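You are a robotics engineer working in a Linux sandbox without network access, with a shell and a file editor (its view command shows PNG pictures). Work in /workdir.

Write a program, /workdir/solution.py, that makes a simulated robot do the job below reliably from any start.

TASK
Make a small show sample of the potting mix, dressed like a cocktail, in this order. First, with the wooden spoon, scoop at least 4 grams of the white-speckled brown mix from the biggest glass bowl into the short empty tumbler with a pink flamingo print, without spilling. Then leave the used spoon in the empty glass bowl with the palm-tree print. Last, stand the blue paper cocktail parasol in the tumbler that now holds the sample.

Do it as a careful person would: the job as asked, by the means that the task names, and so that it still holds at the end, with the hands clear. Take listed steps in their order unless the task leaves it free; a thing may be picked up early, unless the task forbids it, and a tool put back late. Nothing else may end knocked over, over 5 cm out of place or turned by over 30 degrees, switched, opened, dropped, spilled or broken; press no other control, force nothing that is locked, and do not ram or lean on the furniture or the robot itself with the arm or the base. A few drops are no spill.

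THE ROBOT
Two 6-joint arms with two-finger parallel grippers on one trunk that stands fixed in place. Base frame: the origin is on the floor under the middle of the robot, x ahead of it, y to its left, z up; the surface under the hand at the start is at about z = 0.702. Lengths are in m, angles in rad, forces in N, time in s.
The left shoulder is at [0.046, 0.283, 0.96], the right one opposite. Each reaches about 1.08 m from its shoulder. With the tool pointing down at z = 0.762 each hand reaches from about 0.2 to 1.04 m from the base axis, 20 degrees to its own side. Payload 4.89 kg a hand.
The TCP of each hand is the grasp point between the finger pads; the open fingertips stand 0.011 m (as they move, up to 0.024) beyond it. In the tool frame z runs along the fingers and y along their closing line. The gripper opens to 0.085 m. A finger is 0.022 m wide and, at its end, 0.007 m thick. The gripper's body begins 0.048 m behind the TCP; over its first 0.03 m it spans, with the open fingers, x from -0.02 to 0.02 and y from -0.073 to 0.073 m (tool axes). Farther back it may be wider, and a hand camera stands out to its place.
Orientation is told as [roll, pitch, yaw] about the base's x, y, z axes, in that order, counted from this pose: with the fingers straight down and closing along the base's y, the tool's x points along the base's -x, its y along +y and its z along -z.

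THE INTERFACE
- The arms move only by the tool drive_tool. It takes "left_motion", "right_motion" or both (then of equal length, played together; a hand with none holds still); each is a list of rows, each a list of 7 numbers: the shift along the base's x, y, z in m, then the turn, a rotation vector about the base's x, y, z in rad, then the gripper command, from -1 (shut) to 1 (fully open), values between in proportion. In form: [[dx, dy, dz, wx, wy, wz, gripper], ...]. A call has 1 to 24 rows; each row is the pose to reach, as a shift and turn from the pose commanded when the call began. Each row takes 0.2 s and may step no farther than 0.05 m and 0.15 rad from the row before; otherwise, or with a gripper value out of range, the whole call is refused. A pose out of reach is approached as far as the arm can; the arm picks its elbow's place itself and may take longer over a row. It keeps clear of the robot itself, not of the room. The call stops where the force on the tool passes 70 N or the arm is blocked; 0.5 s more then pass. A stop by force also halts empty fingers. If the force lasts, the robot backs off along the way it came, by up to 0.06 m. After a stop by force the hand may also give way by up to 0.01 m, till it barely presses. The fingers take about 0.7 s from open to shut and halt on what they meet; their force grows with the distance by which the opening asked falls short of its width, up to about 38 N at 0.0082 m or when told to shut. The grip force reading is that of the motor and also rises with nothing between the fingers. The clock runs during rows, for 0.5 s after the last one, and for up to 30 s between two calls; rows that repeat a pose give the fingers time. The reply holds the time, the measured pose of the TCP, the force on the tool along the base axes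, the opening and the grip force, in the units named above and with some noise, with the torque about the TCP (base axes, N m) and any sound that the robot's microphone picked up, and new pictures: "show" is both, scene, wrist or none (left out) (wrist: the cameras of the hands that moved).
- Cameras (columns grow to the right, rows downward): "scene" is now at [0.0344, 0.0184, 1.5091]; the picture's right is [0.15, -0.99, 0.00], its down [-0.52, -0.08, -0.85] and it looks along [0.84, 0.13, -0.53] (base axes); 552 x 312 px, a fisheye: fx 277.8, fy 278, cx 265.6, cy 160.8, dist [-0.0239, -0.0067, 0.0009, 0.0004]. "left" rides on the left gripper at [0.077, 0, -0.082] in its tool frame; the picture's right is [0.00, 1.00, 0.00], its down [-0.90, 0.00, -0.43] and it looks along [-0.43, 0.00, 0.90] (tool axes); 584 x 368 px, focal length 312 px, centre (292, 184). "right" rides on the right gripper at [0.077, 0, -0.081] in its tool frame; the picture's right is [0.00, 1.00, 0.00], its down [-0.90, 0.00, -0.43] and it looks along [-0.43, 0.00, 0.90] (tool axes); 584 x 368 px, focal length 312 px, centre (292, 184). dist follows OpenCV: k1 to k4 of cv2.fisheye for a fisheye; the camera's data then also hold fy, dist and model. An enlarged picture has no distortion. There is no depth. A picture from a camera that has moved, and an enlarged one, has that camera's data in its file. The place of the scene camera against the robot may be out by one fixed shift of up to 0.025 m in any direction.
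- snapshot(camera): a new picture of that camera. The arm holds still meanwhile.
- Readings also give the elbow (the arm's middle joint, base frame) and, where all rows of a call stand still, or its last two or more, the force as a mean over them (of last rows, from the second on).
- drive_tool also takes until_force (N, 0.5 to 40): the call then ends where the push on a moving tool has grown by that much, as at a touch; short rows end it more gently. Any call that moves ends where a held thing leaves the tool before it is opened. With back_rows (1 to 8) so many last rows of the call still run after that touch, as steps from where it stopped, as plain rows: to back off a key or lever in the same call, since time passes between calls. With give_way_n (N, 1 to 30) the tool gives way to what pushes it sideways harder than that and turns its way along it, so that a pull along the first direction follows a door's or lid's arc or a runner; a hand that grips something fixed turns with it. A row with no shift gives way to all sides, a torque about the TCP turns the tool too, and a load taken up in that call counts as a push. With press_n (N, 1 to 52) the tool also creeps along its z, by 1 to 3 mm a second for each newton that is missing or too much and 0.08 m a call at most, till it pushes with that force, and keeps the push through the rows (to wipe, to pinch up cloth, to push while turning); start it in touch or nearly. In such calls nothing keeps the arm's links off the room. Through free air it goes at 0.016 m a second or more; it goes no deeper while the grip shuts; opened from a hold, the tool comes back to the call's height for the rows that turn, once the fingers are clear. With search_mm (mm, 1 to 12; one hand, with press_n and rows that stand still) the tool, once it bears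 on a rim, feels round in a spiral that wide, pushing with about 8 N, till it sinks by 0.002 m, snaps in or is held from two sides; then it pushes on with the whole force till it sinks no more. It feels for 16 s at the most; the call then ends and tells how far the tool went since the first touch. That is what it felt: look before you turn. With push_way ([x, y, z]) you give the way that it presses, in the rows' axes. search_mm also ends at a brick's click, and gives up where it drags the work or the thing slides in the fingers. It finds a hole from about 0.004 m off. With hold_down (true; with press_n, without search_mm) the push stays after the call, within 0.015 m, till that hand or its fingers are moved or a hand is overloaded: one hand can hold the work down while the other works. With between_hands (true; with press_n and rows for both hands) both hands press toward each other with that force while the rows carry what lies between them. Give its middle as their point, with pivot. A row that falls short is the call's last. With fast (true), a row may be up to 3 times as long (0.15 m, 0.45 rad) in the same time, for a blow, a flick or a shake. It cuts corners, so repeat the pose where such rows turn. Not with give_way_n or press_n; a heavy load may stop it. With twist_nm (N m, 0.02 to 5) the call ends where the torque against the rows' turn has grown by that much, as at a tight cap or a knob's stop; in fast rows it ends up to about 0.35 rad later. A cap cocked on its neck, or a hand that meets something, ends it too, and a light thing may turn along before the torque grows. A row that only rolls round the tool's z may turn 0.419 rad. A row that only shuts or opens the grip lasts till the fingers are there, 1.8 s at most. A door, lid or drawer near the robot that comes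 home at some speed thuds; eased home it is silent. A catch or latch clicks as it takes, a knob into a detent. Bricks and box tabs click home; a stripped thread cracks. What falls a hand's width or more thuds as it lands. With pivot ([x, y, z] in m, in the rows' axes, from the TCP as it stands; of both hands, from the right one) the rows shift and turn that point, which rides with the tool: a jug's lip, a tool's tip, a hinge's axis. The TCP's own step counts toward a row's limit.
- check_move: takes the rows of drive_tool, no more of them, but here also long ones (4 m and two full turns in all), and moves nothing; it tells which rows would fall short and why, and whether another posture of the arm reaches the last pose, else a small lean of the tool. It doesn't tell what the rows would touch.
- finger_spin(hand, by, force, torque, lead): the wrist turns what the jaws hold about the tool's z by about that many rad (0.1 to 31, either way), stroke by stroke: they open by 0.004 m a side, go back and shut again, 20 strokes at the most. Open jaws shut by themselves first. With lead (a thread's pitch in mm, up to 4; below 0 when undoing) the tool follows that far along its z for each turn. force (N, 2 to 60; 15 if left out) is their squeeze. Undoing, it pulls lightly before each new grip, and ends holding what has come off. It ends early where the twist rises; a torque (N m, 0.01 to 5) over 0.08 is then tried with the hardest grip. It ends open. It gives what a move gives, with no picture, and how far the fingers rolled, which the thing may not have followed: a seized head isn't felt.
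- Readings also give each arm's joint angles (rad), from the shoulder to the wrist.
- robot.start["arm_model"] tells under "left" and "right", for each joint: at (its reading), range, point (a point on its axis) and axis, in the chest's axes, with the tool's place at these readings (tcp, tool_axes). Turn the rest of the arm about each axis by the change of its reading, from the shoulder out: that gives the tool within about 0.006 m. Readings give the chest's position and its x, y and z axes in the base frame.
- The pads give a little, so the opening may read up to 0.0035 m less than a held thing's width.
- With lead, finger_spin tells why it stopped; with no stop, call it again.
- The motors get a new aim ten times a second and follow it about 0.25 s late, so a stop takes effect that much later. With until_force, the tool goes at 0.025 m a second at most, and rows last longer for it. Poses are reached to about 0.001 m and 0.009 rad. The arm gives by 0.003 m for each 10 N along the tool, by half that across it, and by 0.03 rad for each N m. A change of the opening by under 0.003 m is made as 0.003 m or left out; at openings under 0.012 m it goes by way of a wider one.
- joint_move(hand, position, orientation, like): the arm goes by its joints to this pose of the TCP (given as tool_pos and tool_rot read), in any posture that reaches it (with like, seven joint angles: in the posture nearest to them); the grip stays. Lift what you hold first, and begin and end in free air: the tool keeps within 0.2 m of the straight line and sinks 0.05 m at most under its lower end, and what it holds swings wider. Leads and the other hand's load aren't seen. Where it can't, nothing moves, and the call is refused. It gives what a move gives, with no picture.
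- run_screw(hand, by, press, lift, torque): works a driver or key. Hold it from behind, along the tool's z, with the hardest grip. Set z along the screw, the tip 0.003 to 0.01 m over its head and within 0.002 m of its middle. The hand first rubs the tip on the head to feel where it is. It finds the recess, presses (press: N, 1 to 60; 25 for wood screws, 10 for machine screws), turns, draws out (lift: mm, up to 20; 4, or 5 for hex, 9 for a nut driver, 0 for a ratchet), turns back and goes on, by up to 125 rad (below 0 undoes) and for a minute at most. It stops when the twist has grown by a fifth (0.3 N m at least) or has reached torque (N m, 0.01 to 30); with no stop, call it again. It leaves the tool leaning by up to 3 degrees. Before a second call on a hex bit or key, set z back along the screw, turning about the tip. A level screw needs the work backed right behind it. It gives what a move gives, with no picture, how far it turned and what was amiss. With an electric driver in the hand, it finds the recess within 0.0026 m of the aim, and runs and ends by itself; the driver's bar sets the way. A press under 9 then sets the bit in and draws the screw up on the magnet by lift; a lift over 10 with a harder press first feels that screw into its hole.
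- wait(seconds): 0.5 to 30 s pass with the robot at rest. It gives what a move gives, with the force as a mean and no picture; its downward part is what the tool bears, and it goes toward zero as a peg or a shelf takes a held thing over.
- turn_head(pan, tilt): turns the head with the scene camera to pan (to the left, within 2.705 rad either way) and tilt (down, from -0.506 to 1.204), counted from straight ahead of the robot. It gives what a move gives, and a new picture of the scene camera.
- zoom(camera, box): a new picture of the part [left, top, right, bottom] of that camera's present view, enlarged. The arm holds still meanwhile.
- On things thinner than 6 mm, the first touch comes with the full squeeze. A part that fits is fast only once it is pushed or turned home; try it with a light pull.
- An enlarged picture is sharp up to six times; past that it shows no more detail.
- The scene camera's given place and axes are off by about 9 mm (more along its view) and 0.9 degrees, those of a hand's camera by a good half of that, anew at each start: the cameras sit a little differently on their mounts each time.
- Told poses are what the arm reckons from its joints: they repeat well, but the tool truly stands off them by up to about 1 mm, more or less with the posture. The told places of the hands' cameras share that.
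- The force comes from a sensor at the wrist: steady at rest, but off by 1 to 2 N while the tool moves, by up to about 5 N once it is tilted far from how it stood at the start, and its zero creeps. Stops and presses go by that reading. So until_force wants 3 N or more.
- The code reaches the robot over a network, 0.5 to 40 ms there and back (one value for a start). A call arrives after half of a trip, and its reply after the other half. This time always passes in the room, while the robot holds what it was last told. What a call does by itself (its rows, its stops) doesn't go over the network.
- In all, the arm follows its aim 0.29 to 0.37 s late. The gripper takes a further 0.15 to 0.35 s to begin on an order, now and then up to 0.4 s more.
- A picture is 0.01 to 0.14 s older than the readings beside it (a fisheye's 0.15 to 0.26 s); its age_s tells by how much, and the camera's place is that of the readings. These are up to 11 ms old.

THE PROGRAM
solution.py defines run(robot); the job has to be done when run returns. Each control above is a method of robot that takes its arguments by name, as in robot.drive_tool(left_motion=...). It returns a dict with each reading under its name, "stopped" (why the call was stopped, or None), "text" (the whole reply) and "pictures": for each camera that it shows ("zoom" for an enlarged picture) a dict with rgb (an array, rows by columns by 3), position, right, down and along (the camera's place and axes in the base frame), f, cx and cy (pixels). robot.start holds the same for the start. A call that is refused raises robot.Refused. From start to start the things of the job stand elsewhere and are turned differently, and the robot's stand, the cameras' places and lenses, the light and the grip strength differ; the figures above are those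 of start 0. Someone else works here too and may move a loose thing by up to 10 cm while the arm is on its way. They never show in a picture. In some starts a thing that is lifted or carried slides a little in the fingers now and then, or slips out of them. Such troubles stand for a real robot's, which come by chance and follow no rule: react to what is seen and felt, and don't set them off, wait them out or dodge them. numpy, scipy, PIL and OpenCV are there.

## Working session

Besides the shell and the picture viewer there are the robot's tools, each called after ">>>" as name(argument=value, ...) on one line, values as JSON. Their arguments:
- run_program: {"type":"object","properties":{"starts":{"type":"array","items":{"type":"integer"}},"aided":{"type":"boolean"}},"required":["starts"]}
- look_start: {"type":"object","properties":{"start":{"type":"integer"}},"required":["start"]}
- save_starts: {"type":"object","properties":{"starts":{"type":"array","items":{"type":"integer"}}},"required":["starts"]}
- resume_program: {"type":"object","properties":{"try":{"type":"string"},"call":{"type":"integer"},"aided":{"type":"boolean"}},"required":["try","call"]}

Start 0 reads:
time_s: 0.0
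left_tool_pos: [0.6503, 0.2253, 1.0871]
left_tool_rot: [0.0, -0.002, 0.0]
left_contact_force: [0.0, 0.0, 0.0]
left_ft_torque: [0.0, 0.0, 0.0]
left_opening: 0.0851
left_finger_force: 0.1
left_joint angles: [0.101, 0.279, 0.0, 1.393, 1.672, 1.571, 0.101]
left_elbow: [0.176, 0.401, 1.3691]
right_tool_pos: [0.6055, -0.4009, 1.0699]
right_tool_rot: [0.0, 0.0, 0.0]
right_contact_force: [0.0, 0.0, 0.0]
right_ft_torque: [0.0, 0.0, 0.0]
right_opening: 0.0851
right_finger_force: 0.0
right_joint angles: [-0.213, 0.103, 0.0, 1.649, 1.752, 1.571, -0.213]
right_elbow: [0.104, -0.422, 1.383]
chest position: [-0.0, 0.0001, 0.9599]
chest axes: [[1.0, 0.0, 0.0], [0.0, 1.0, 0.0], [0.0, 0.0, 1.0]]
head pan, tilt: [0.152, 0.553]
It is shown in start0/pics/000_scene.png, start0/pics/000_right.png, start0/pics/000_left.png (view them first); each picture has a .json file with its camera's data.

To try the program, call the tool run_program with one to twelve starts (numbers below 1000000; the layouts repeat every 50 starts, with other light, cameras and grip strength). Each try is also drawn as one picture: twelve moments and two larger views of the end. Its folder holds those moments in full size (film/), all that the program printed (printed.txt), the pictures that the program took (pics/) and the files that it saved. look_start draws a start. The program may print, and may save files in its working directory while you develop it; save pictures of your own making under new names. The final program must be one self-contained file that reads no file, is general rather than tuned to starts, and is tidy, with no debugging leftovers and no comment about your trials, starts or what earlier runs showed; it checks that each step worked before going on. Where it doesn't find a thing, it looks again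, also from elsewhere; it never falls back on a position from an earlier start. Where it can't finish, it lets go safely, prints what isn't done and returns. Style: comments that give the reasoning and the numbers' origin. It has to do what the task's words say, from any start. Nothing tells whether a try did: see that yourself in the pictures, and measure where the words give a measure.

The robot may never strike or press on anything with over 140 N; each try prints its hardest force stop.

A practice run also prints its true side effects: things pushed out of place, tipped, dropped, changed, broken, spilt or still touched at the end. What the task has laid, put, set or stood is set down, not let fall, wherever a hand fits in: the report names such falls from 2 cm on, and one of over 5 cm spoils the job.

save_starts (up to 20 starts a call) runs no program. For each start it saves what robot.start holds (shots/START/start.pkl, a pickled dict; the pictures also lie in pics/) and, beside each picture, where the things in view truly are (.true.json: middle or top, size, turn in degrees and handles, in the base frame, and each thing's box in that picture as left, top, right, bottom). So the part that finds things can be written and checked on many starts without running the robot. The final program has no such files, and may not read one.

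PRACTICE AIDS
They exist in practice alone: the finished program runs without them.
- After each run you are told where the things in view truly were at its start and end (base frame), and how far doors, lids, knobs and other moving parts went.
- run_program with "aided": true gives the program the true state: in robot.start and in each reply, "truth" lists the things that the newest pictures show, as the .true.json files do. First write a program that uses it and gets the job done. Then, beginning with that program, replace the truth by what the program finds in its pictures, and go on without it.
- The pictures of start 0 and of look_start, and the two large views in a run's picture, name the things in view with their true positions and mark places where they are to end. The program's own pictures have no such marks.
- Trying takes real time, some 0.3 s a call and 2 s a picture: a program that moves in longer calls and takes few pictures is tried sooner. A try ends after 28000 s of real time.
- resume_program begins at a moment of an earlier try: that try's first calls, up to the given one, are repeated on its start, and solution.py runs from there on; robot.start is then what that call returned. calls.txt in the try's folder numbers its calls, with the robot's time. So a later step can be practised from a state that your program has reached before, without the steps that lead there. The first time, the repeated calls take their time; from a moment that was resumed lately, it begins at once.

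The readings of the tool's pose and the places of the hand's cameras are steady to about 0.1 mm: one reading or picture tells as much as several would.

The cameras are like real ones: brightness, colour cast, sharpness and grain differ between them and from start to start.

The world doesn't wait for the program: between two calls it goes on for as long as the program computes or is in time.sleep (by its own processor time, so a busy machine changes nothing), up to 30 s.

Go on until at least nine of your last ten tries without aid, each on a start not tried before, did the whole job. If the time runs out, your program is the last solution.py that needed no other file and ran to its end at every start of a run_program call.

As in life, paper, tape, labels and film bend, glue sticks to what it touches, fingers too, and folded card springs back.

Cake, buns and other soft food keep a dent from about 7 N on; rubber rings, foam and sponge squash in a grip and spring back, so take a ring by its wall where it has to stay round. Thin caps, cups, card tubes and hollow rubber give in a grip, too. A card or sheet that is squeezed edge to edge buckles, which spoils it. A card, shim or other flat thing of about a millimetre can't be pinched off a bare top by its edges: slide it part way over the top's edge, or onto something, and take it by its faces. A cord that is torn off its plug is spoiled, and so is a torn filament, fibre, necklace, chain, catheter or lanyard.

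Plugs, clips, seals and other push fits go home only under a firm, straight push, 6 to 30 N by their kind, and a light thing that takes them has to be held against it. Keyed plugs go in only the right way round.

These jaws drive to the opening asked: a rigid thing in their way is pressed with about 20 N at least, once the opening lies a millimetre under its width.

```bash
cd /workdir; ls -laR . | head -50; cat start0/pics/*.json; nproc; free -g; python3 -c "import cv2, numpy, scipy; print(cv2.__version__, numpy.__version__, scipy.__version__)"; pip list 2>/dev/null
```

```text
.:
total 16
drwxr-xr-x  4 agent agent 4096 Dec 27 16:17 .
drwxr-xr-x 22 root  root  4096 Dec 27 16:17 ..
drwxr-xr-x  2 agent agent 4096 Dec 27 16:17 pics
drwxr-xr-x  3 agent agent 4096 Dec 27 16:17 start0

./pics:
total 8
drwxr-xr-x 2 agent agent 4096 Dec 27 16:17 .
drwxr-xr-x 4 agent agent 4096 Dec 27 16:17 ..

./start0:
total 12
drwxr-xr-x 3 agent agent 4096 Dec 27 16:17 .
drwxr-xr-x 4 agent agent 4096 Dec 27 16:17 ..
drwxr-xr-x 2 agent agent 4096 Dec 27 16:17 pics

./start0/pics:
total 1040
drwxr-xr-x 2 agent agent   4096 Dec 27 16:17 .
drwxr-xr-x 3 agent agent   4096 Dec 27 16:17 ..
-rw-r--r-- 1 agent agent    193 Jan  1  1970 000_left.json
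-rw-r--r-- 1 agent agent 376517 Jan  1  1970 000_left.png
-rw-r--r-- 1 agent agent    196 Jan  1  1970 000_right.json
-rw-r--r-- 1 agent agent 365461 Jan  1  1970 000_right.png
-rw-r--r-- 1 agent agent    275 Jan  1  1970 000_scene.json
-rw-r--r-- 1 agent agent 298793 Jan  1  1970 000_scene.png
{"position": [0.5731, 0.2259, 1.1677], "right": [-0.0, 1.0, 0.0003], "down": [0.9017, -0.0001, 0.4323], "along": [0.4323, 0.0003, -0.9017], "f": 311.6, "cx": 292.0, "cy": 184.0, "age_s": 0.132}{"position": [0.5284, -0.4001, 1.1519], "right": [-0.0006, 1.0, 0.0007], "down": [0.9021, 0.0002, 0.4317], "along": [0.4317, 0.0008, -0.9021], "f": 311.6, "cx": 292.0, "cy": 184.0, "age_s": 0.125}{"position": [0.0344, 0.0184, 1.5091], "right": [0.1511, -0.9885, 0.0], "down": [-0.5196, -0.0794, -0.8507], "along": [0.8409, 0.1285, -0.5257], "f": 277.8, "cx": 265.6, "cy": 160.8, "fy": 278.0, "dist": [-0.0239, -0.0067, 0.0009, 0.0004], "model": "fisheye", "age_s": 0.165}2
               total        used        free      shared  buff/cache   available
Mem:               3           0           3           0           0           3
Swap:              0           0           0
4.12.0 2.3.5 1.16.1
```

View /workdir/start0/pics/000_scene.png

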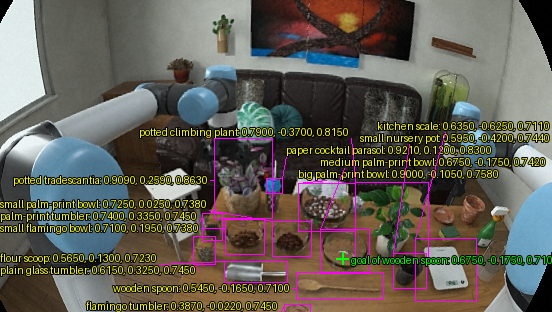

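View /workdir/start0/pics/000_right.png

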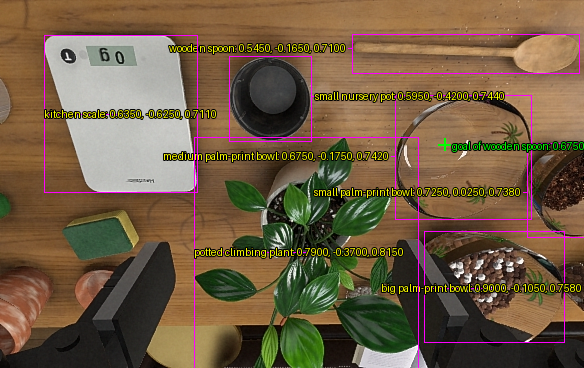

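View /workdir/start0/pics/000_left.png

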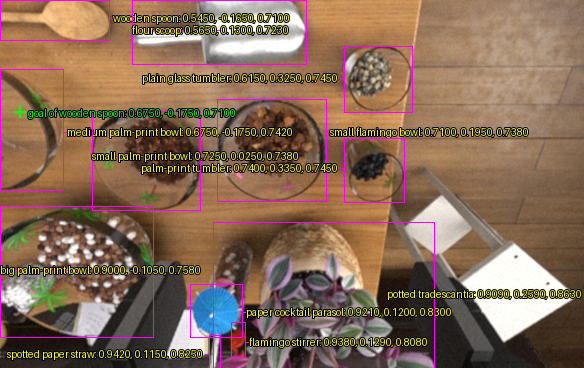

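>>> save_starts(starts=[0,1,2,3,4,5,6,7,8,9,10,11,12,13,14,15,16,17,18,19])

```text
shots/0: start.pkl, pics/000_scene.true.json, pics/000_right.true.json, pics/000_left.true.json
shots/1: start.pkl, pics/000_scene.true.json, pics/000_right.true.json, pics/000_left.true.json
shots/2: start.pkl, pics/000_scene.true.json, pics/000_right.true.json, pics/000_left.true.json
shots/3: start.pkl, pics/000_scene.true.json, pics/000_right.true.json, pics/000_left.true.json
shots/4: start.pkl, pics/000_scene.true.json, pics/000_right.true.json, pics/000_left.true.json
shots/5: start.pkl, pics/000_scene.true.json, pics/000_right.true.json, pics/000_left.true.json
shots/6: start.pkl, pics/000_scene.true.json, pics/000_right.true.json, pics/000_left.true.json
shots/7: start.pkl, pics/000_scene.true.json, pics/000_right.true.json, pics/000_left.true.json
shots/8: start.pkl, pics/000_scene.true.json, pics/000_right.true.json, pics/000_left.true.json
shots/9: start.pkl, pics/000_scene.true.json, pics/000_right.true.json, pics/000_left.true.json
shots/10: start.pkl, pics/000_scene.true.json, pics/000_right.true.json, pics/000_left.true.json
shots/11: start.pkl, pics/000_scene.true.json, pics/000_right.true.json, pics/000_left.true.json
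shots/12: start.pkl, pics/000_scene.true.json, pics/000_right.true.json, pics/000_left.true.json
shots/13: start.pkl, pics/000_scene.true.json, pics/000_right.true.json, pics/000_left.true.json
shots/14: start.pkl, pics/000_scene.true.json, pics/000_right.true.json, pics/000_left.true.json
shots/15: start.pkl, pics/000_scene.true.json, pics/000_right.true.json, pics/000_left.true.json
shots/16: start.pkl, pics/000_scene.true.json, pics/000_right.true.json, pics/000_left.true.json
shots/17: start.pkl, pics/000_scene.true.json, pics/000_right.true.json, pics/000_left.true.json
shots/18: start.pkl, pics/000_scene.true.json, pics/000_right.true.json, pics/000_left.true.json
shots/19: start.pkl, pics/000_scene.true.json, pics/000_right.true.json, pics/000_left.true.json
```

>>> look_start(start=1)

```text
time_s: 0.0
left_tool_pos: [0.584, 0.2075, 1.0097]
left_tool_rot: [0.0, 0.0, 0.0]
left_contact_force: [0.0, 0.0, 0.0]
left_ft_torque: [0.0, 0.0, 0.0]
left_opening: 0.0851
left_finger_force: 0.0
left_joint angles: [0.145, 0.185, 0.0, 1.714, 1.899, 1.571, 0.145]
left_elbow: [0.1361, 0.4022, 1.3781]
right_tool_pos: [0.7054, -0.2986, 1.0352]
right_tool_rot: [0.0, 0.0, 0.0]
right_contact_force: [0.0, 0.0, 0.0]
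right_ft_torque: [0.0, 0.0, 0.0]
right_opening: 0.0851
right_finger_force: 0.0
right_joint angles: [-0.019, 0.382, 0.0, 1.386, 1.768, 1.571, -0.019]
right_elbow: [0.2189, -0.4162, 1.3539]
chest position: [-0.0001, 0.0001, 0.96]
chest axes: [[1.0, -0.0002, 0.0], [0.0002, 1.0, 0.0], [0.0, 0.0, 1.0]]
head pan, tilt: [-0.192, 0.949]
pictures: runs/002_start1/pics/000_scene.png, runs/002_start1/pics/000_right.png, runs/002_start1/pics/000_left.png
```

```bash
cd /workdir; ls -R shots/0; cat shots/0/pics/000_scene.true.json; echo; python3 -c "
import pickle
s=pickle.load(open('shots/0/start.pkl','rb'))
for k,v in s.items():
    if k=='pictures':
        for c,p in v.items(): print(c,{a:(b.shape if hasattr(b,'shape') and a=='rgb' else b) for a,b in p.items()})
    else: print(k,repr(v))
"
```

```text
shots/0:
pics
start.pkl

shots/0/pics:
000_left.json
000_left.png
000_left.true.json
000_right.json
000_right.png
000_right.true.json
000_scene.json
000_scene.png
000_scene.true.json
{"time_s": 0.0, "things": [{"name": "wooden spoon", "centre": [0.545, -0.165, 0.71], "size": [0.299, 0.048, 0.016], "yaw": 88.0, "tilt": 0, "foot_top_z": [0.702, 0.718], "handles": [[0.542, -0.224, 0.708]], "box": [296, 272, 383, 299]}, {"name": "big palm-print bowl", "centre": [0.9, -0.105, 0.758], "size": [0.227, 0.227, 0.113], "yaw": -90.0, "tilt": 0, "foot_top_z": [0.702, 0.815], "box": [298, 183, 355, 231]}, {"name": "flamingo tumbler", "centre": [0.387, -0.022, 0.745], "size": [0.073, 0.071, 0.085], "yaw": 75.0, "tilt": 0, "foot_top_z": [0.702, 0.787], "box": [284, 304, 310, 335]}, {"name": "medium palm-print bowl", "centre": [0.675, -0.175, 0.742], "size": [0.17, 0.17, 0.081], "yaw": -85.0, "tilt": 0, "foot_top_z": [0.702, 0.783], "box": [320, 229, 369, 273]}, {"name": "paper cocktail parasol",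 "centre": [0.921, 0.12, 0.83], "size": [0.067, 0.067, 0.1], "yaw": -85.0, "tilt": 28, "foot_top_z": [0.77, 0.891], "box": [266, 178, 282, 193]}, {"name": "small nursery pot", "centre": [0.595, -0.42, 0.744], "size": [0.095, 0.095, 0.085], "yaw": -90.0, "tilt": 0, "foot_top_z": [0.702, 0.787], "box": [393, 253, 426, 288]}, {"name": "potted climbing plant", "centre": [0.79, -0.37, 0.815], "size": [0.302, 0.312, 0.226], "yaw": -90.0, "tilt": 0, "foot_top_z": [0.702, 0.928], "box": [355, 182, 428, 261]}, {"name": "small flamingo bowl", "centre": [0.71, 0.195, 0.738], "size": [0.144, 0.144, 0.073], "yaw": -35.0, "tilt": 0, "foot_top_z": [0.702, 0.775], "box": [225, 219, 264, 254]}, {"name": "plain glass tumbler", "centre": [0.615, 0.325, 0.745], "size": [0.073, 0.071, 0.085], "yaw": -20.0, "tilt": 0, "foot_top_z": [0.702, 0.787], "box": [193, 236, 215, 264]}, {"name": "palm-print tumbler", "centre": [0.74, 0.335, 0.745], "size": [0.073, 0.071, 0.085], "yaw": 0.0, "tilt": 0, "foot_top_z": [0.702, 0.787], "box": [202, 213, 222, 240]}, {"name": "flour scoop", "centre": [0.565, 0.13, 0.723], "size": [0.219, 0.075, 0.041], "yaw": -86.0, "tilt": 0, "foot_top_z": [0.702, 0.743], "handles": [[0.571, 0.065, 0.727]], "box": [224, 261, 287, 282]}, {"name": "flamingo stirrer", "centre": [0.938, 0.129, 0.808], "size": [0.021, 0.006, 0.196], "yaw": -89.0, "tilt": 16, "foot_top_z": [0.711, 0.905]}, {"name": "spotted paper straw", "centre": [0.942, 0.115, 0.825], "size": [0.007, 0.006, 0.23], "yaw": -88.0, "tilt": 17, "foot_top_z": [0.714, 0.936]}, {"name": "small palm-print bowl", "centre": [0.725, 0.025, 0.738], "size": [0.144, 0.144, 0.073], "yaw": -70.0, "tilt": 0, "foot_top_z": [0.702, 0.775], "box": [272, 221, 311, 256]}, {"name": "potted tradescantia", "centre": [0.909, 0.259, 0.863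], "size": [0.268, 0.2, 0.323], "yaw": -90.0, "tilt": 0, "foot_top_z": [0.702, 1.025], "box": [214, 138, 272, 218]}, {"name": "kitchen scale", "centre": [0.635, -0.625, 0.711], "size": [0.17, 0.22, 0.018], "yaw": -90.0, "tilt": 0, "foot_top_z": [0.702, 0.72], "box": [415, 238, 476, 301]}]}
stopped None
text 'time_s: 0.0\nleft_tool_pos: [0.6503, 0.2253, 1.0871]\nleft_tool_rot: [0.0, -0.002, 0.0]\nleft_contact_force: [0.0, 0.0, 0.0]\nleft_ft_torque: [0.0, 0.0, 0.0]\nleft_opening: 0.0851\nleft_finger_force: 0.1\nleft_joint angles: [0.101, 0.279, 0.0, 1.393, 1.672, 1.571, 0.101]\nleft_elbow: [0.176, 0.401, 1.3691]\nright_tool_pos: [0.6055, -0.4009, 1.0699]\nright_tool_rot: [0.0, 0.0, 0.0]\nright_contact_force: [0.0, 0.0, 0.0]\nright_ft_torque: [0.0, 0.0, 0.0]\nright_opening: 0.0851\nright_finger_force: 0.0\nright_joint angles: [-0.213, 0.103, 0.0, 1.649, 1.752, 1.571, -0.213]\nright_elbow: [0.104, -0.422, 1.383]\nchest position: [-0.0, 0.0001, 0.9599]\nchest axes: [[1.0, 0.0, 0.0], [0.0, 1.0, 0.0], [0.0, 0.0, 1.0]]\nhead pan, tilt: [0.152, 0.553]'
time_s 0.0
left_tool_pos [0.6503, 0.2253, 1.0871]
left_tool_rot [0.0, -0.002, 0.0]
left_contact_force [0.0, 0.0, 0.0]
left_ft_torque [0.0, 0.0, 0.0]
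left_opening 0.0851
left_finger_force 0.1
left_joint angles [0.101, 0.279, 0.0, 1.393, 1.672, 1.571, 0.101]
left_elbow [0.176, 0.401, 1.3691]
right_tool_pos [0.6055, -0.4009, 1.0699]
right_tool_rot [0.0, 0.0, 0.0]
right_contact_force [0.0, 0.0, 0.0]
right_ft_torque [0.0, 0.0, 0.0]
right_opening 0.0851
right_finger_force 0.0
right_joint angles [-0.213, 0.103, 0.0, 1.649, 1.752, 1.571, -0.213]
right_elbow [0.104, -0.422, 1.383]
chest position [-0.0, 0.0001, 0.9599]
chest axes [[1.0, 0.0, 0.0], [0.0, 1.0, 0.0], [0.0, 0.0, 1.0]]
head pan, tilt [0.152, 0.553]
scene {'position': array([0.0344, 0.0184, 1.5091]), 'right': array([ 0.1511, -0.9885,  0.    ]), 'down': array([-0.5196, -0.0794, -0.8507]), 'along': array([ 0.8409,  0.1285, -0.5257]), 'f': 277.8, 'cx': 265.6, 'cy': 160.8, 'fy': 278.0, 'dist': array([-0.0239, -0.0067,  0.0009,  0.0004]), 'model': 'fisheye', 'age_s': 0.165, 'rgb': (312, 552, 3)}
right {'position': array([ 0.5284, -0.4001,  1.1519]), 'right': array([-6.e-04,  1.e+00,  7.e-04]), 'down': array([9.021e-01, 2.000e-04, 4.317e-01]), 'along': array([ 4.317e-01,  8.000e-04, -9.021e-01]), 'f': 311.6, 'cx': 292.0, 'cy': 184.0, 'age_s': 0.125, 'rgb': (368, 584, 3)}
left {'position': array([0.5731, 0.2259, 1.1677]), 'right': array([-0.e+00,  1.e+00,  3.e-04]), 'down': array([ 9.017e-01, -1.000e-04,  4.323e-01]), 'along': array([ 4.323e-01,  3.000e-04, -9.017e-01]), 'f': 311.6, 'cx': 292.0, 'cy': 184.0, 'age_s': 0.132, 'rgb': (368, 584, 3)}
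arm_model {'left': {'at': [0.1014, 0.2789, 0.0, 1.39312, 1.6729, 1.5708, 0.1014], 'range': [[-2.96706, 2.96706], [-1.65806, 1.95477], [0.0, 0.0], [0.03491, 2.86234], [-1.15192, 4.76475], [-2.96706, 2.96706], [-3.05433, 3.05433]], 'point': [[0.06, 0.42, 0.0], [0.046, 0.2827, 0.0], [0.046, 0.2827, 0.0], [0.1757, 0.4012, 0.4086], [0.5637, 0.3617, 0.369], [0.5508, 0.2353, 0.369], [0.6504, 0.2252, 0.2691]], 'axis': [[0.0, 0.0, -1.0], [0.1013, 0.9949, 0.0], [0.0, 0.0, 0.0], [0.1013, 0.9949, 0.0], [-0.1013, -0.9949, 0.0], [0.9949, -0.1013, 0.0009], [-0.0009, 0.0001, 1.0]], 'slides': [False, False, False, False, False, False, False], 'tcp': [0.6505, 0.2252, 0.127], 'tool_axes': [[-1.0, 0.0001, -0.0009], [0.0001, 1.0, -0.0001], [0.0009, -0.0001, -1.0]]}, 'right': {'at': [-0.21293, 0.10263, 0.0, 1.65003, 1.75301, 1.57062, -0.2131], 'range': [[-2.96706, 2.96706], [-1.65806, 1.95477], [0.0, 0.0], [0.03491, 2.86234], [-1.15192, 4.76475], [-2.96706, 2.96706], [-3.05433, 3.05433]], 'point': [[0.06, -0.42, 0.0], [0.0892, -0.2851, 0.0], [0.0892, -0.2851, 0.0], [0.104, -0.4224, 0.4228], [0.4809, -0.5038, 0.3519], [0.5077, -0.3797, 0.3519], [0.6055, -0.4008, 0.2519]], 'axis': [[0.0, 0.0, 1.0], [0.2113, 0.9774, 0.0], [0.0, 0.0, 0.0], [0.2113, 0.9774, 0.0], [-0.2113, -0.9774, 0.0], [-0.9774, 0.2113, -0.0003], [0.0003, 0.0001, -1.0]], 'slides': [False, False, False, False, False, False, False], 'tcp': [0.6055, -0.4008, 0.1098], 'tool_axes': [[-1.0, -0.0002, -0.0003], [-0.0002, 1.0, 0.0001], [0.0003, 0.0001, -1.0]]}}
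```

View /workdir/runs/002_start1/pics/000_scene.png

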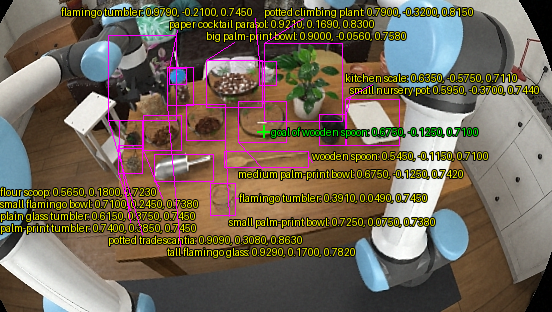

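```bash
cd /workdir; cat > tab.py <<'E'
import json,glob,sys,pickle,collections
T=collections.defaultdict(list)
for s in range(20):
    seen={}
    for c in ['scene','left','right']:
        for t in json.load(open(f'shots/{s}/pics/000_{c}.true.json'))['things']:
            seen[(t['name'],tuple(t['centre']))]=t
    for k,t in seen.items(): T[t['name']].append((s,t))
for n,l in T.items():
    print(n,l[0][1]['size'])
    if n in sys.argv[1:] or len(sys.argv)==1:
        for s,t in l: print('   ',s,t['centre'],t['size'],t['yaw'],t['tilt'],t['foot_top_z'],t.get('handles',''))
E
python3 tab.py "wooden spoon" "big palm-print bowl" "flamingo tumbler" "medium palm-print bowl" "paper cocktail parasol" "tall flamingo glass"; python3 -c "
import pickle
for s in range(20):
    d=pickle.load(open(f'shots/{s}/start.pkl','rb'))
    print(s,d['left_tool_pos'],d['right_tool_pos'],d['head pan, tilt'],d['chest position'], d['pictures']['scene']['f'],d['pictures']['left']['f'],d['pictures']['left']['rgb'].shape,d['pictures']['scene']['rgb'].shape)
"
```

```text
wooden spoon [0.299, 0.048, 0.016]
    0 [0.545, -0.165, 0.71] [0.299, 0.048, 0.016] 88.0 0 [0.702, 0.718] [[0.542, -0.224, 0.708]]
    1 [0.545, -0.115, 0.71] [0.299, 0.048, 0.016] 88.0 0 [0.702, 0.718] [[0.542, -0.175, 0.708]]
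    2 [0.595, -0.165, 0.71] [0.299, 0.048, 0.016] 88.0 0 [0.702, 0.718] [[0.592, -0.225, 0.708]]
    3 [0.421, -0.089, 0.71] [0.299, 0.048, 0.016] 93.0 0 [0.702, 0.718] [[0.424, -0.148, 0.708]]
    4 [0.595, -0.115, 0.71] [0.299, 0.048, 0.016] 88.0 0 [0.702, 0.718] [[0.592, -0.174, 0.708]]
    5 [0.545, -0.115, 0.71] [0.299, 0.048, 0.016] 88.0 0 [0.702, 0.718] [[0.542, -0.175, 0.708]]
    6 [0.595, -0.065, 0.71] [0.299, 0.048, 0.016] 88.0 0 [0.702, 0.718] [[0.592, -0.125, 0.708]]
    7 [0.569, -0.176, 0.71] [0.299, 0.048, 0.016] -88.0 0 [0.702, 0.718] [[0.567, -0.117, 0.708]]
    8 [0.505, -0.204, 0.71] [0.299, 0.048, 0.016] -83.0 0 [0.702, 0.718] [[0.498, -0.145, 0.708]]
    9 [0.545, -0.065, 0.71] [0.299, 0.048, 0.016] 88.0 0 [0.702, 0.718] [[0.542, -0.125, 0.708]]
    10 [0.495, -0.115, 0.71] [0.299, 0.048, 0.016] 88.0 0 [0.702, 0.718] [[0.492, -0.175, 0.708]]
    11 [0.495, -0.115, 0.71] [0.299, 0.048, 0.016] 88.0 0 [0.702, 0.718] [[0.492, -0.175, 0.708]]
    12 [0.545, -0.065, 0.71] [0.299, 0.048, 0.016] 88.0 0 [0.702, 0.718] [[0.542, -0.125, 0.708]]
    13 [0.495, -0.165, 0.71] [0.299, 0.048, 0.016] 88.0 0 [0.702, 0.718] [[0.492, -0.225, 0.708]]
    14 [0.545, -0.165, 0.71] [0.299, 0.048, 0.016] 88.0 0 [0.702, 0.718] [[0.542, -0.224, 0.708]]
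    15 [0.545, -0.165, 0.71] [0.299, 0.048, 0.016] 88.0 0 [0.702, 0.718] [[0.542, -0.225, 0.708]]
    16 [0.545, -0.115, 0.71] [0.299, 0.048, 0.016] 88.0 0 [0.702, 0.718] [[0.542, -0.175, 0.708]]
    17 [0.545, -0.165, 0.71] [0.299, 0.048, 0.016] 88.0 0 [0.702, 0.718] [[0.542, -0.225, 0.708]]
    18 [0.545, -0.165, 0.71] [0.299, 0.048, 0.016] 88.0 0 [0.702, 0.718] [[0.542, -0.225, 0.708]]
    19 [0.495, -0.165, 0.71] [0.299, 0.048, 0.016] 88.0 0 [0.702, 0.718] [[0.492, -0.224, 0.708]]
big palm-print bowl [0.227, 0.227, 0.113]
    0 [0.9, -0.105, 0.758] [0.227, 0.227, 0.113] -90.0 0 [0.702, 0.815] 
    1 [0.9, -0.056, 0.758] [0.227, 0.227, 0.113] -90.0 0 [0.702, 0.815] 
    2 [0.95, -0.106, 0.758] [0.227, 0.227, 0.113] -90.0 0 [0.702, 0.815] 
    3 [0.85, -0.106, 0.758] [0.227, 0.227, 0.113] -90.0 0 [0.702, 0.815] 
    4 [0.95, -0.055, 0.758] [0.227, 0.227, 0.113] -90.0 0 [0.702, 0.815] 
    5 [0.9, -0.056, 0.758] [0.227, 0.227, 0.113] -90.0 0 [0.702, 0.815] 
    6 [0.95, -0.006, 0.758] [0.227, 0.227, 0.113] -90.0 0 [0.702, 0.815] 
    7 [0.95, -0.105, 0.758] [0.227, 0.227, 0.113] -90.0 0 [0.702, 0.815] 
    8 [0.9, -0.106, 0.758] [0.227, 0.227, 0.113] -90.0 0 [0.702, 0.815] 
    9 [0.9, -0.006, 0.758] [0.227, 0.227, 0.113] -90.0 0 [0.702, 0.815] 
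    10 [0.85, -0.056, 0.758] [0.227, 0.227, 0.113] -90.0 0 [0.702, 0.815] 
    11 [0.85, -0.056, 0.758] [0.227, 0.227, 0.113] -90.0 0 [0.702, 0.815] 
    12 [0.9, -0.006, 0.758] [0.227, 0.227, 0.113] -90.0 0 [0.702, 0.815] 
    13 [0.85, -0.106, 0.758] [0.227, 0.227, 0.113] -90.0 0 [0.702, 0.815] 
    14 [0.9, -0.105, 0.758] [0.227, 0.227, 0.113] -90.0 0 [0.702, 0.815] 
    15 [0.9, -0.106, 0.758] [0.227, 0.227, 0.113] -90.0 0 [0.702, 0.815] 
    16 [0.9, -0.056, 0.758] [0.227, 0.227, 0.113] -90.0 0 [0.702, 0.815] 
    17 [0.9, -0.106, 0.758] [0.227, 0.227, 0.113] -90.0 0 [0.702, 0.815] 
    18 [0.9, -0.106, 0.758] [0.227, 0.227, 0.113] -90.0 0 [0.702, 0.815] 
    19 [0.85, -0.105, 0.758] [0.227, 0.227, 0.113] -90.0 0 [0.702, 0.815] 
flamingo tumbler [0.073, 0.071, 0.085]
    0 [0.387, -0.022, 0.745] [0.073, 0.071, 0.085] 75.0 0 [0.702, 0.787] 
    1 [0.391, 0.049, 0.745] [0.073, 0.071, 0.085] -131.0 0 [0.702, 0.787] 
    1 [0.979, -0.21, 0.745] [0.073, 0.071, 0.085] -90.0 0 [0.702, 0.787] 
    2 [0.448, 0.01, 0.745] [0.073, 0.071, 0.085] -57.0 0 [0.702, 0.787] 
    3 [0.283, -0.039, 0.745] [0.073, 0.071, 0.085] -2.0 0 [0.702, 0.787] 
    4 [0.426, 0.004, 0.745] [0.073, 0.071, 0.085] -168.0 0 [0.702, 0.787] 
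    5 [0.413, -0.037, 0.745] [0.073, 0.071, 0.085] -17.0 0 [0.702, 0.787] 
    5 [0.979, -0.21, 0.745] [0.073, 0.071, 0.085] -90.0 0 [0.702, 0.787] 
    6 [0.491, 0.088, 0.745] [0.073, 0.071, 0.085] -26.0 0 [0.702, 0.787] 
    7 [0.384, -0.041, 0.745] [0.073, 0.071, 0.085] -170.0 0 [0.702, 0.787] 
    8 [0.387, -0.084, 0.745] [0.073, 0.071, 0.085] 21.0 0 [0.702, 0.787] 
    9 [0.4, 0.021, 0.745] [0.073, 0.071, 0.085] 151.0 0 [0.702, 0.787] 
    10 [0.402, 0.018, 0.745] [0.073, 0.071, 0.085] -31.0 0 [0.702, 0.787] 
    10 [0.929, -0.21, 0.745] [0.073, 0.071, 0.085] -90.0 0 [0.702, 0.787] 
    11 [0.284, 0.03, 0.745] [0.073, 0.071, 0.085] -90.0 0 [0.702, 0.787] 
    12 [0.432, 0.031, 0.745] [0.073, 0.071, 0.085] -37.0 0 [0.702, 0.787] 
    13 [0.287, -0.025, 0.745] [0.073, 0.071, 0.085] -120.0 0 [0.702, 0.787] 
    14 [0.406, -0.078, 0.745] [0.073, 0.071, 0.085] -76.0 0 [0.702, 0.787] 
    15 [0.37, -0.064, 0.745] [0.073, 0.071, 0.085] -128.0 0 [0.702, 0.787] 
    16 [0.434, 0.053, 0.745] [0.073, 0.071, 0.085] -92.0 0 [0.702, 0.787] 
    17 [0.442, -0.047, 0.745] [0.073, 0.071, 0.085] -22.0 0 [0.702, 0.787] 
    18 [0.331, -0.028, 0.745] [0.073, 0.071, 0.085] 107.0 0 [0.702, 0.787] 
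    19 [0.308, -0.058, 0.745] [0.073, 0.071, 0.085] -37.0 0 [0.702, 0.787] 
medium palm-print bowl [0.17, 0.17, 0.081]
    0 [0.675, -0.175, 0.742] [0.17, 0.17, 0.081] -85.0 0 [0.702, 0.783] 
    1 [0.675, -0.125, 0.742] [0.17, 0.17, 0.081] -85.0 0 [0.702, 0.783] 
    2 [0.725, -0.175, 0.742] [0.17, 0.17, 0.081] -85.0 0 [0.702, 0.783] 
    3 [0.625, -0.175, 0.742] [0.17, 0.17, 0.081] -85.0 0 [0.702, 0.783] 
    4 [0.725, -0.125, 0.742] [0.17, 0.17, 0.081] -85.0 0 [0.702, 0.783] 
    5 [0.675, -0.125, 0.742] [0.17, 0.17, 0.081] -85.0 0 [0.702, 0.783] 
    6 [0.725, -0.075, 0.742] [0.17, 0.17, 0.081] -85.0 0 [0.702, 0.783] 
    7 [0.725, -0.175, 0.742] [0.17, 0.17, 0.081] -85.0 0 [0.702, 0.783] 
    8 [0.675, -0.175, 0.742] [0.17, 0.17, 0.081] -85.0 0 [0.702, 0.783] 
    9 [0.675, -0.075, 0.742] [0.17, 0.17, 0.081] -85.0 0 [0.702, 0.783] 
    10 [0.625, -0.125, 0.742] [0.17, 0.17, 0.081] -85.0 0 [0.702, 0.783] 
    11 [0.625, -0.125, 0.742] [0.17, 0.17, 0.081] -85.0 0 [0.702, 0.783] 
    12 [0.675, -0.075, 0.742] [0.17, 0.17, 0.081] -85.0 0 [0.702, 0.783] 
    13 [0.625, -0.175, 0.742] [0.17, 0.17, 0.081] -85.0 0 [0.702, 0.783] 
    14 [0.675, -0.175, 0.742] [0.17, 0.17, 0.081] -85.0 0 [0.702, 0.783] 
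    15 [0.675, -0.175, 0.742] [0.17, 0.17, 0.081] -85.0 0 [0.702, 0.783] 
    16 [0.675, -0.125, 0.742] [0.17, 0.17, 0.081] -85.0 0 [0.702, 0.783] 
    17 [0.675, -0.175, 0.742] [0.17, 0.17, 0.081] -85.0 0 [0.702, 0.783] 
    18 [0.675, -0.175, 0.742] [0.17, 0.17, 0.081] -85.0 0 [0.702, 0.783] 
    19 [0.625, -0.175, 0.742] [0.17, 0.17, 0.081] -85.0 0 [0.702, 0.783] 
paper cocktail parasol [0.067, 0.067, 0.1]
    0 [0.921, 0.12, 0.83] [0.067, 0.067, 0.1] -85.0 28 [0.77, 0.891] 
    1 [0.921, 0.169, 0.83] [0.067, 0.067, 0.1] -85.0 28 [0.77, 0.891] 
    2 [0.971, 0.119, 0.83] [0.067, 0.067, 0.1] -85.0 28 [0.77, 0.891] 
    3 [0.871, 0.119, 0.83] [0.067, 0.067, 0.1] -85.0 28 [0.77, 0.891] 
    4 [0.971, 0.17, 0.83] [0.067, 0.067, 0.1] -85.0 28 [0.77, 0.891] 
    5 [0.921, 0.169, 0.83] [0.067, 0.067, 0.1] -85.0 28 [0.77, 0.891] 
    6 [0.971, 0.219, 0.83] [0.067, 0.067, 0.1] -85.0 28 [0.77, 0.891] 
    7 [0.971, 0.12, 0.83] [0.067, 0.067, 0.1] -85.0 28 [0.77, 0.891] 
    8 [0.921, 0.119, 0.83] [0.067, 0.067, 0.1] -85.0 28 [0.77, 0.891] 
    9 [0.921, 0.219, 0.83] [0.067, 0.067, 0.1] -85.0 28 [0.77, 0.891] 
    10 [0.871, 0.169, 0.83] [0.067, 0.067, 0.1] -85.0 28 [0.77, 0.891] 
    11 [0.871, 0.169, 0.83] [0.067, 0.067, 0.1] -85.0 28 [0.77, 0.891] 
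    12 [0.921, 0.219, 0.83] [0.067, 0.067, 0.1] -85.0 28 [0.77, 0.891] 
    13 [0.871, 0.119, 0.83] [0.067, 0.067, 0.1] -85.0 28 [0.77, 0.891] 
    14 [0.921, 0.12, 0.83] [0.067, 0.067, 0.1] -85.0 28 [0.77, 0.891] 
    15 [0.921, 0.119, 0.83] [0.067, 0.067, 0.1] -85.0 28 [0.77, 0.891] 
    16 [0.921, 0.169, 0.83] [0.067, 0.067, 0.1] -85.0 28 [0.77, 0.891] 
    17 [0.921, 0.119, 0.83] [0.067, 0.067, 0.1] -85.0 28 [0.77, 0.891] 
    18 [0.921, 0.119, 0.83] [0.067, 0.067, 0.1] -85.0 28 [0.77, 0.891] 
    19 [0.871, 0.12, 0.83] [0.067, 0.067, 0.1] -85.0 28 [0.77, 0.891] 
small nursery pot [0.095, 0.095, 0.085]
potted climbing plant [0.302, 0.312, 0.226]
small flamingo bowl [0.144, 0.144, 0.073]
plain glass tumbler [0.073, 0.071, 0.085]
palm-print tumbler [0.073, 0.071, 0.085]
flour scoop [0.219, 0.075, 0.041]
flamingo stirrer [0.021, 0.006, 0.196]
spotted paper straw [0.007, 0.006, 0.23]
small palm-print bowl [0.144, 0.144, 0.073]
potted tradescantia [0.268, 0.2, 0.323]
kitchen scale [0.17, 0.22, 0.018]
tall flamingo glass [0.062, 0.06, 0.16]
    1 [0.929, 0.17, 0.782] [0.062, 0.06, 0.16] -90.0 0 [0.702, 0.862] 
    3 [0.879, 0.12, 0.782] [0.062, 0.06, 0.16] -90.0 0 [0.702, 0.862] 
    8 [0.929, 0.12, 0.782] [0.062, 0.06, 0.16] -90.0 0 [0.702, 0.862] 
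    9 [0.929, 0.22, 0.782] [0.062, 0.06, 0.16] -90.0 0 [0.702, 0.862] 
    12 [0.929, 0.22, 0.782] [0.062, 0.06, 0.16] -90.0 0 [0.702, 0.862] 
    13 [0.879, 0.12, 0.782] [0.062, 0.06, 0.16] -90.0 0 [0.702, 0.862] 
    19 [0.879, 0.121, 0.782] [0.062, 0.06, 0.16] -90.0 0 [0.702, 0.862] 
0 [0.6503, 0.2253, 1.0871] [0.6055, -0.4009, 1.0699] [0.152, 0.553] [-0.0, 0.0001, 0.9599] 277.8 311.6 (368, 584, 3) (312, 552, 3)
1 [0.584, 0.2075, 1.0097] [0.7054, -0.2986, 1.0352] [-0.192, 0.949] [-0.0001, 0.0001, 0.96] 277.8 311.6 (368, 584, 3) (312, 552, 3)
2 [0.6479, 0.2819, 1.0288] [0.5931, -0.2859, 1.0905] [0.372, 0.649] [-0.0002, -0.0, 0.9601] 277.8 311.6 (368, 584, 3) (312, 552, 3)
3 [0.6483, 0.2509, 1.0018] [0.4965, -0.2595, 1.0906] [0.094, 1.138] [-0.0001, 0.0, 0.9601] 277.8 311.6 (368, 584, 3) (312, 552, 3)
4 [0.6778, 0.308, 1.0674] [0.6776, -0.3718, 1.0256] [-0.241, 0.983] [0.0003, 0.0, 0.9599] 277.8 311.6 (368, 584, 3) (312, 552, 3)
5 [0.609, 0.2703, 1.0644] [0.6657, -0.3421, 1.0178] [-0.25, 0.836] [-0.0, 0.0, 0.9603] 277.8 311.6 (368, 584, 3) (312, 552, 3)
6 [0.5529, 0.2526, 1.002] [0.5409, -0.1474, 1.0642] [-0.112, 0.511] [-0.0001, 0.0001, 0.9599] 277.8 311.6 (368, 584, 3) (312, 552, 3)
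7 [0.5304, 0.1818, 1.053] [0.6798, -0.4218, 1.0041] [-0.531, 0.623] [-0.0, 0.0001, 0.96] 277.8 311.6 (368, 584, 3) (312, 552, 3)
8 [0.6175, 0.0992, 1.0193] [0.5737, -0.3164, 1.0355] [-0.38, 0.777] [-0.0002, 0.0, 0.9602] 277.8 311.6 (368, 584, 3) (312, 552, 3)
9 [0.6896, 0.3753, 1.0177] [0.6731, -0.2695, 1.0272] [-0.175, 0.654] [0.0001, 0.0001, 0.9599] 277.8 311.6 (368, 584, 3) (312, 552, 3)
10 [0.518, 0.2136, 1.0449] [0.629, -0.2116, 1.0626] [-0.33, 0.747] [0.0, 0.0002, 0.9601] 277.8 311.6 (368, 584, 3) (312, 552, 3)
11 [0.512, 0.2282, 1.1047] [0.5628, -0.2926, 1.0566] [0.309, 0.908] [0.0, 0.0001, 0.9601] 277.8 311.6 (368, 584, 3) (312, 552, 3)
12 [0.6461, 0.343, 1.0033] [0.5378, -0.1555, 1.1007] [0.314, 1.082] [-0.0001, -0.0, 0.9599] 277.8 311.6 (368, 584, 3) (312, 552, 3)
13 [0.6232, 0.2111, 1.0507] [0.4998, -0.2528, 1.1061] [-0.312, 0.864] [0.0001, -0.0, 0.96] 277.8 311.6 (368, 584, 3) (312, 552, 3)
14 [0.5445, 0.1298, 1.0456] [0.5888, -0.4057, 1.0148] [-0.464, 1.136] [0.0001, -0.0001, 0.9598] 277.8 311.6 (368, 584, 3) (312, 552, 3)
15 [0.6387, 0.1929, 1.0807] [0.6121, -0.3906, 1.0506] [0.218, 0.724] [-0.0001, 0.0002, 0.9601] 277.8 311.6 (368, 584, 3) (312, 552, 3)
16 [0.5318, 0.1747, 1.0979] [0.6034, -0.2677, 1.051] [-0.052, 0.675] [0.0, 0.0001, 0.96] 277.8 311.6 (368, 584, 3) (312, 552, 3)
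17 [0.5234, 0.2002, 1.0642] [0.5555, -0.3268, 1.0704] [-0.136, 0.693] [-0.0, 0.0001, 0.9601] 277.8 311.6 (368, 584, 3) (312, 552, 3)
18 [0.5384, 0.1567, 1.0726] [0.5073, -0.2386, 1.0702] [0.248, 1.002] [0.0001, -0.0001, 0.96] 277.8 311.6 (368, 584, 3) (312, 552, 3)
19 [0.54, 0.1494, 1.011] [0.4886, -0.3464, 1.0998] [-0.382, 0.639] [0.0001, -0.0001, 0.96] 277.8 311.6 (368, 584, 3) (312, 552, 3)Traceback (most recent call last):
  File "/workdir/tab.py", line 10, in <module>
    print(n,l[0][1]['size'])
            ~~~~~~~^^^^^^^^
KeyError: 'size'
```

```bash
cd /workdir; mkdir -p view; cat > mont.py <<'E'
import sys,cv2,numpy as np
def mont(ims,cols,out,scale=1,labels=None):
    h=max(i.shape[0] for i in ims); w=max(i.shape[1] for i in ims)
    rows=(len(ims)+cols-1)//cols
    M=np.zeros((rows*h,cols*w,3),np.uint8)
    for k,i in enumerate(ims):
        i=i.copy()
        if labels: cv2.putText(i,str(labels[k]),(4,14),0,0.45,(0,255,255),1)
        M[k//cols*h:k//cols*h+i.shape[0],k%cols*w:k%cols*w+i.shape[1]]=i
    if scale!=1: M=cv2.resize(M,None,fx=scale,fy=scale,interpolation=cv2.INTER_CUBIC if scale>1 else cv2.INTER_AREA)
    cv2.imwrite(out,M)
if __name__=='__main__':
    out,cols,scale=sys.argv[1],int(sys.argv[2]),float(sys.argv[3])
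    fs=sys.argv[4:]
    mont([cv2.imread(f) for f in fs],cols,out,scale,['/'.join(f.split('/')[-3:]).replace('/pics','') for f in fs])
E
python3 mont.py view/a.png 3 1 shots/{1,3,7,8,11,14}/pics/000_scene.png shots/{1,3,7}/pics/000_left.png shots/{1,3,7}/pics/000_right.png; grep -o '{"name": "[^"]*", "[a-bd-z][^}]*}' shots/*/pics/*.true.json | head
```

```text
(no output)
```

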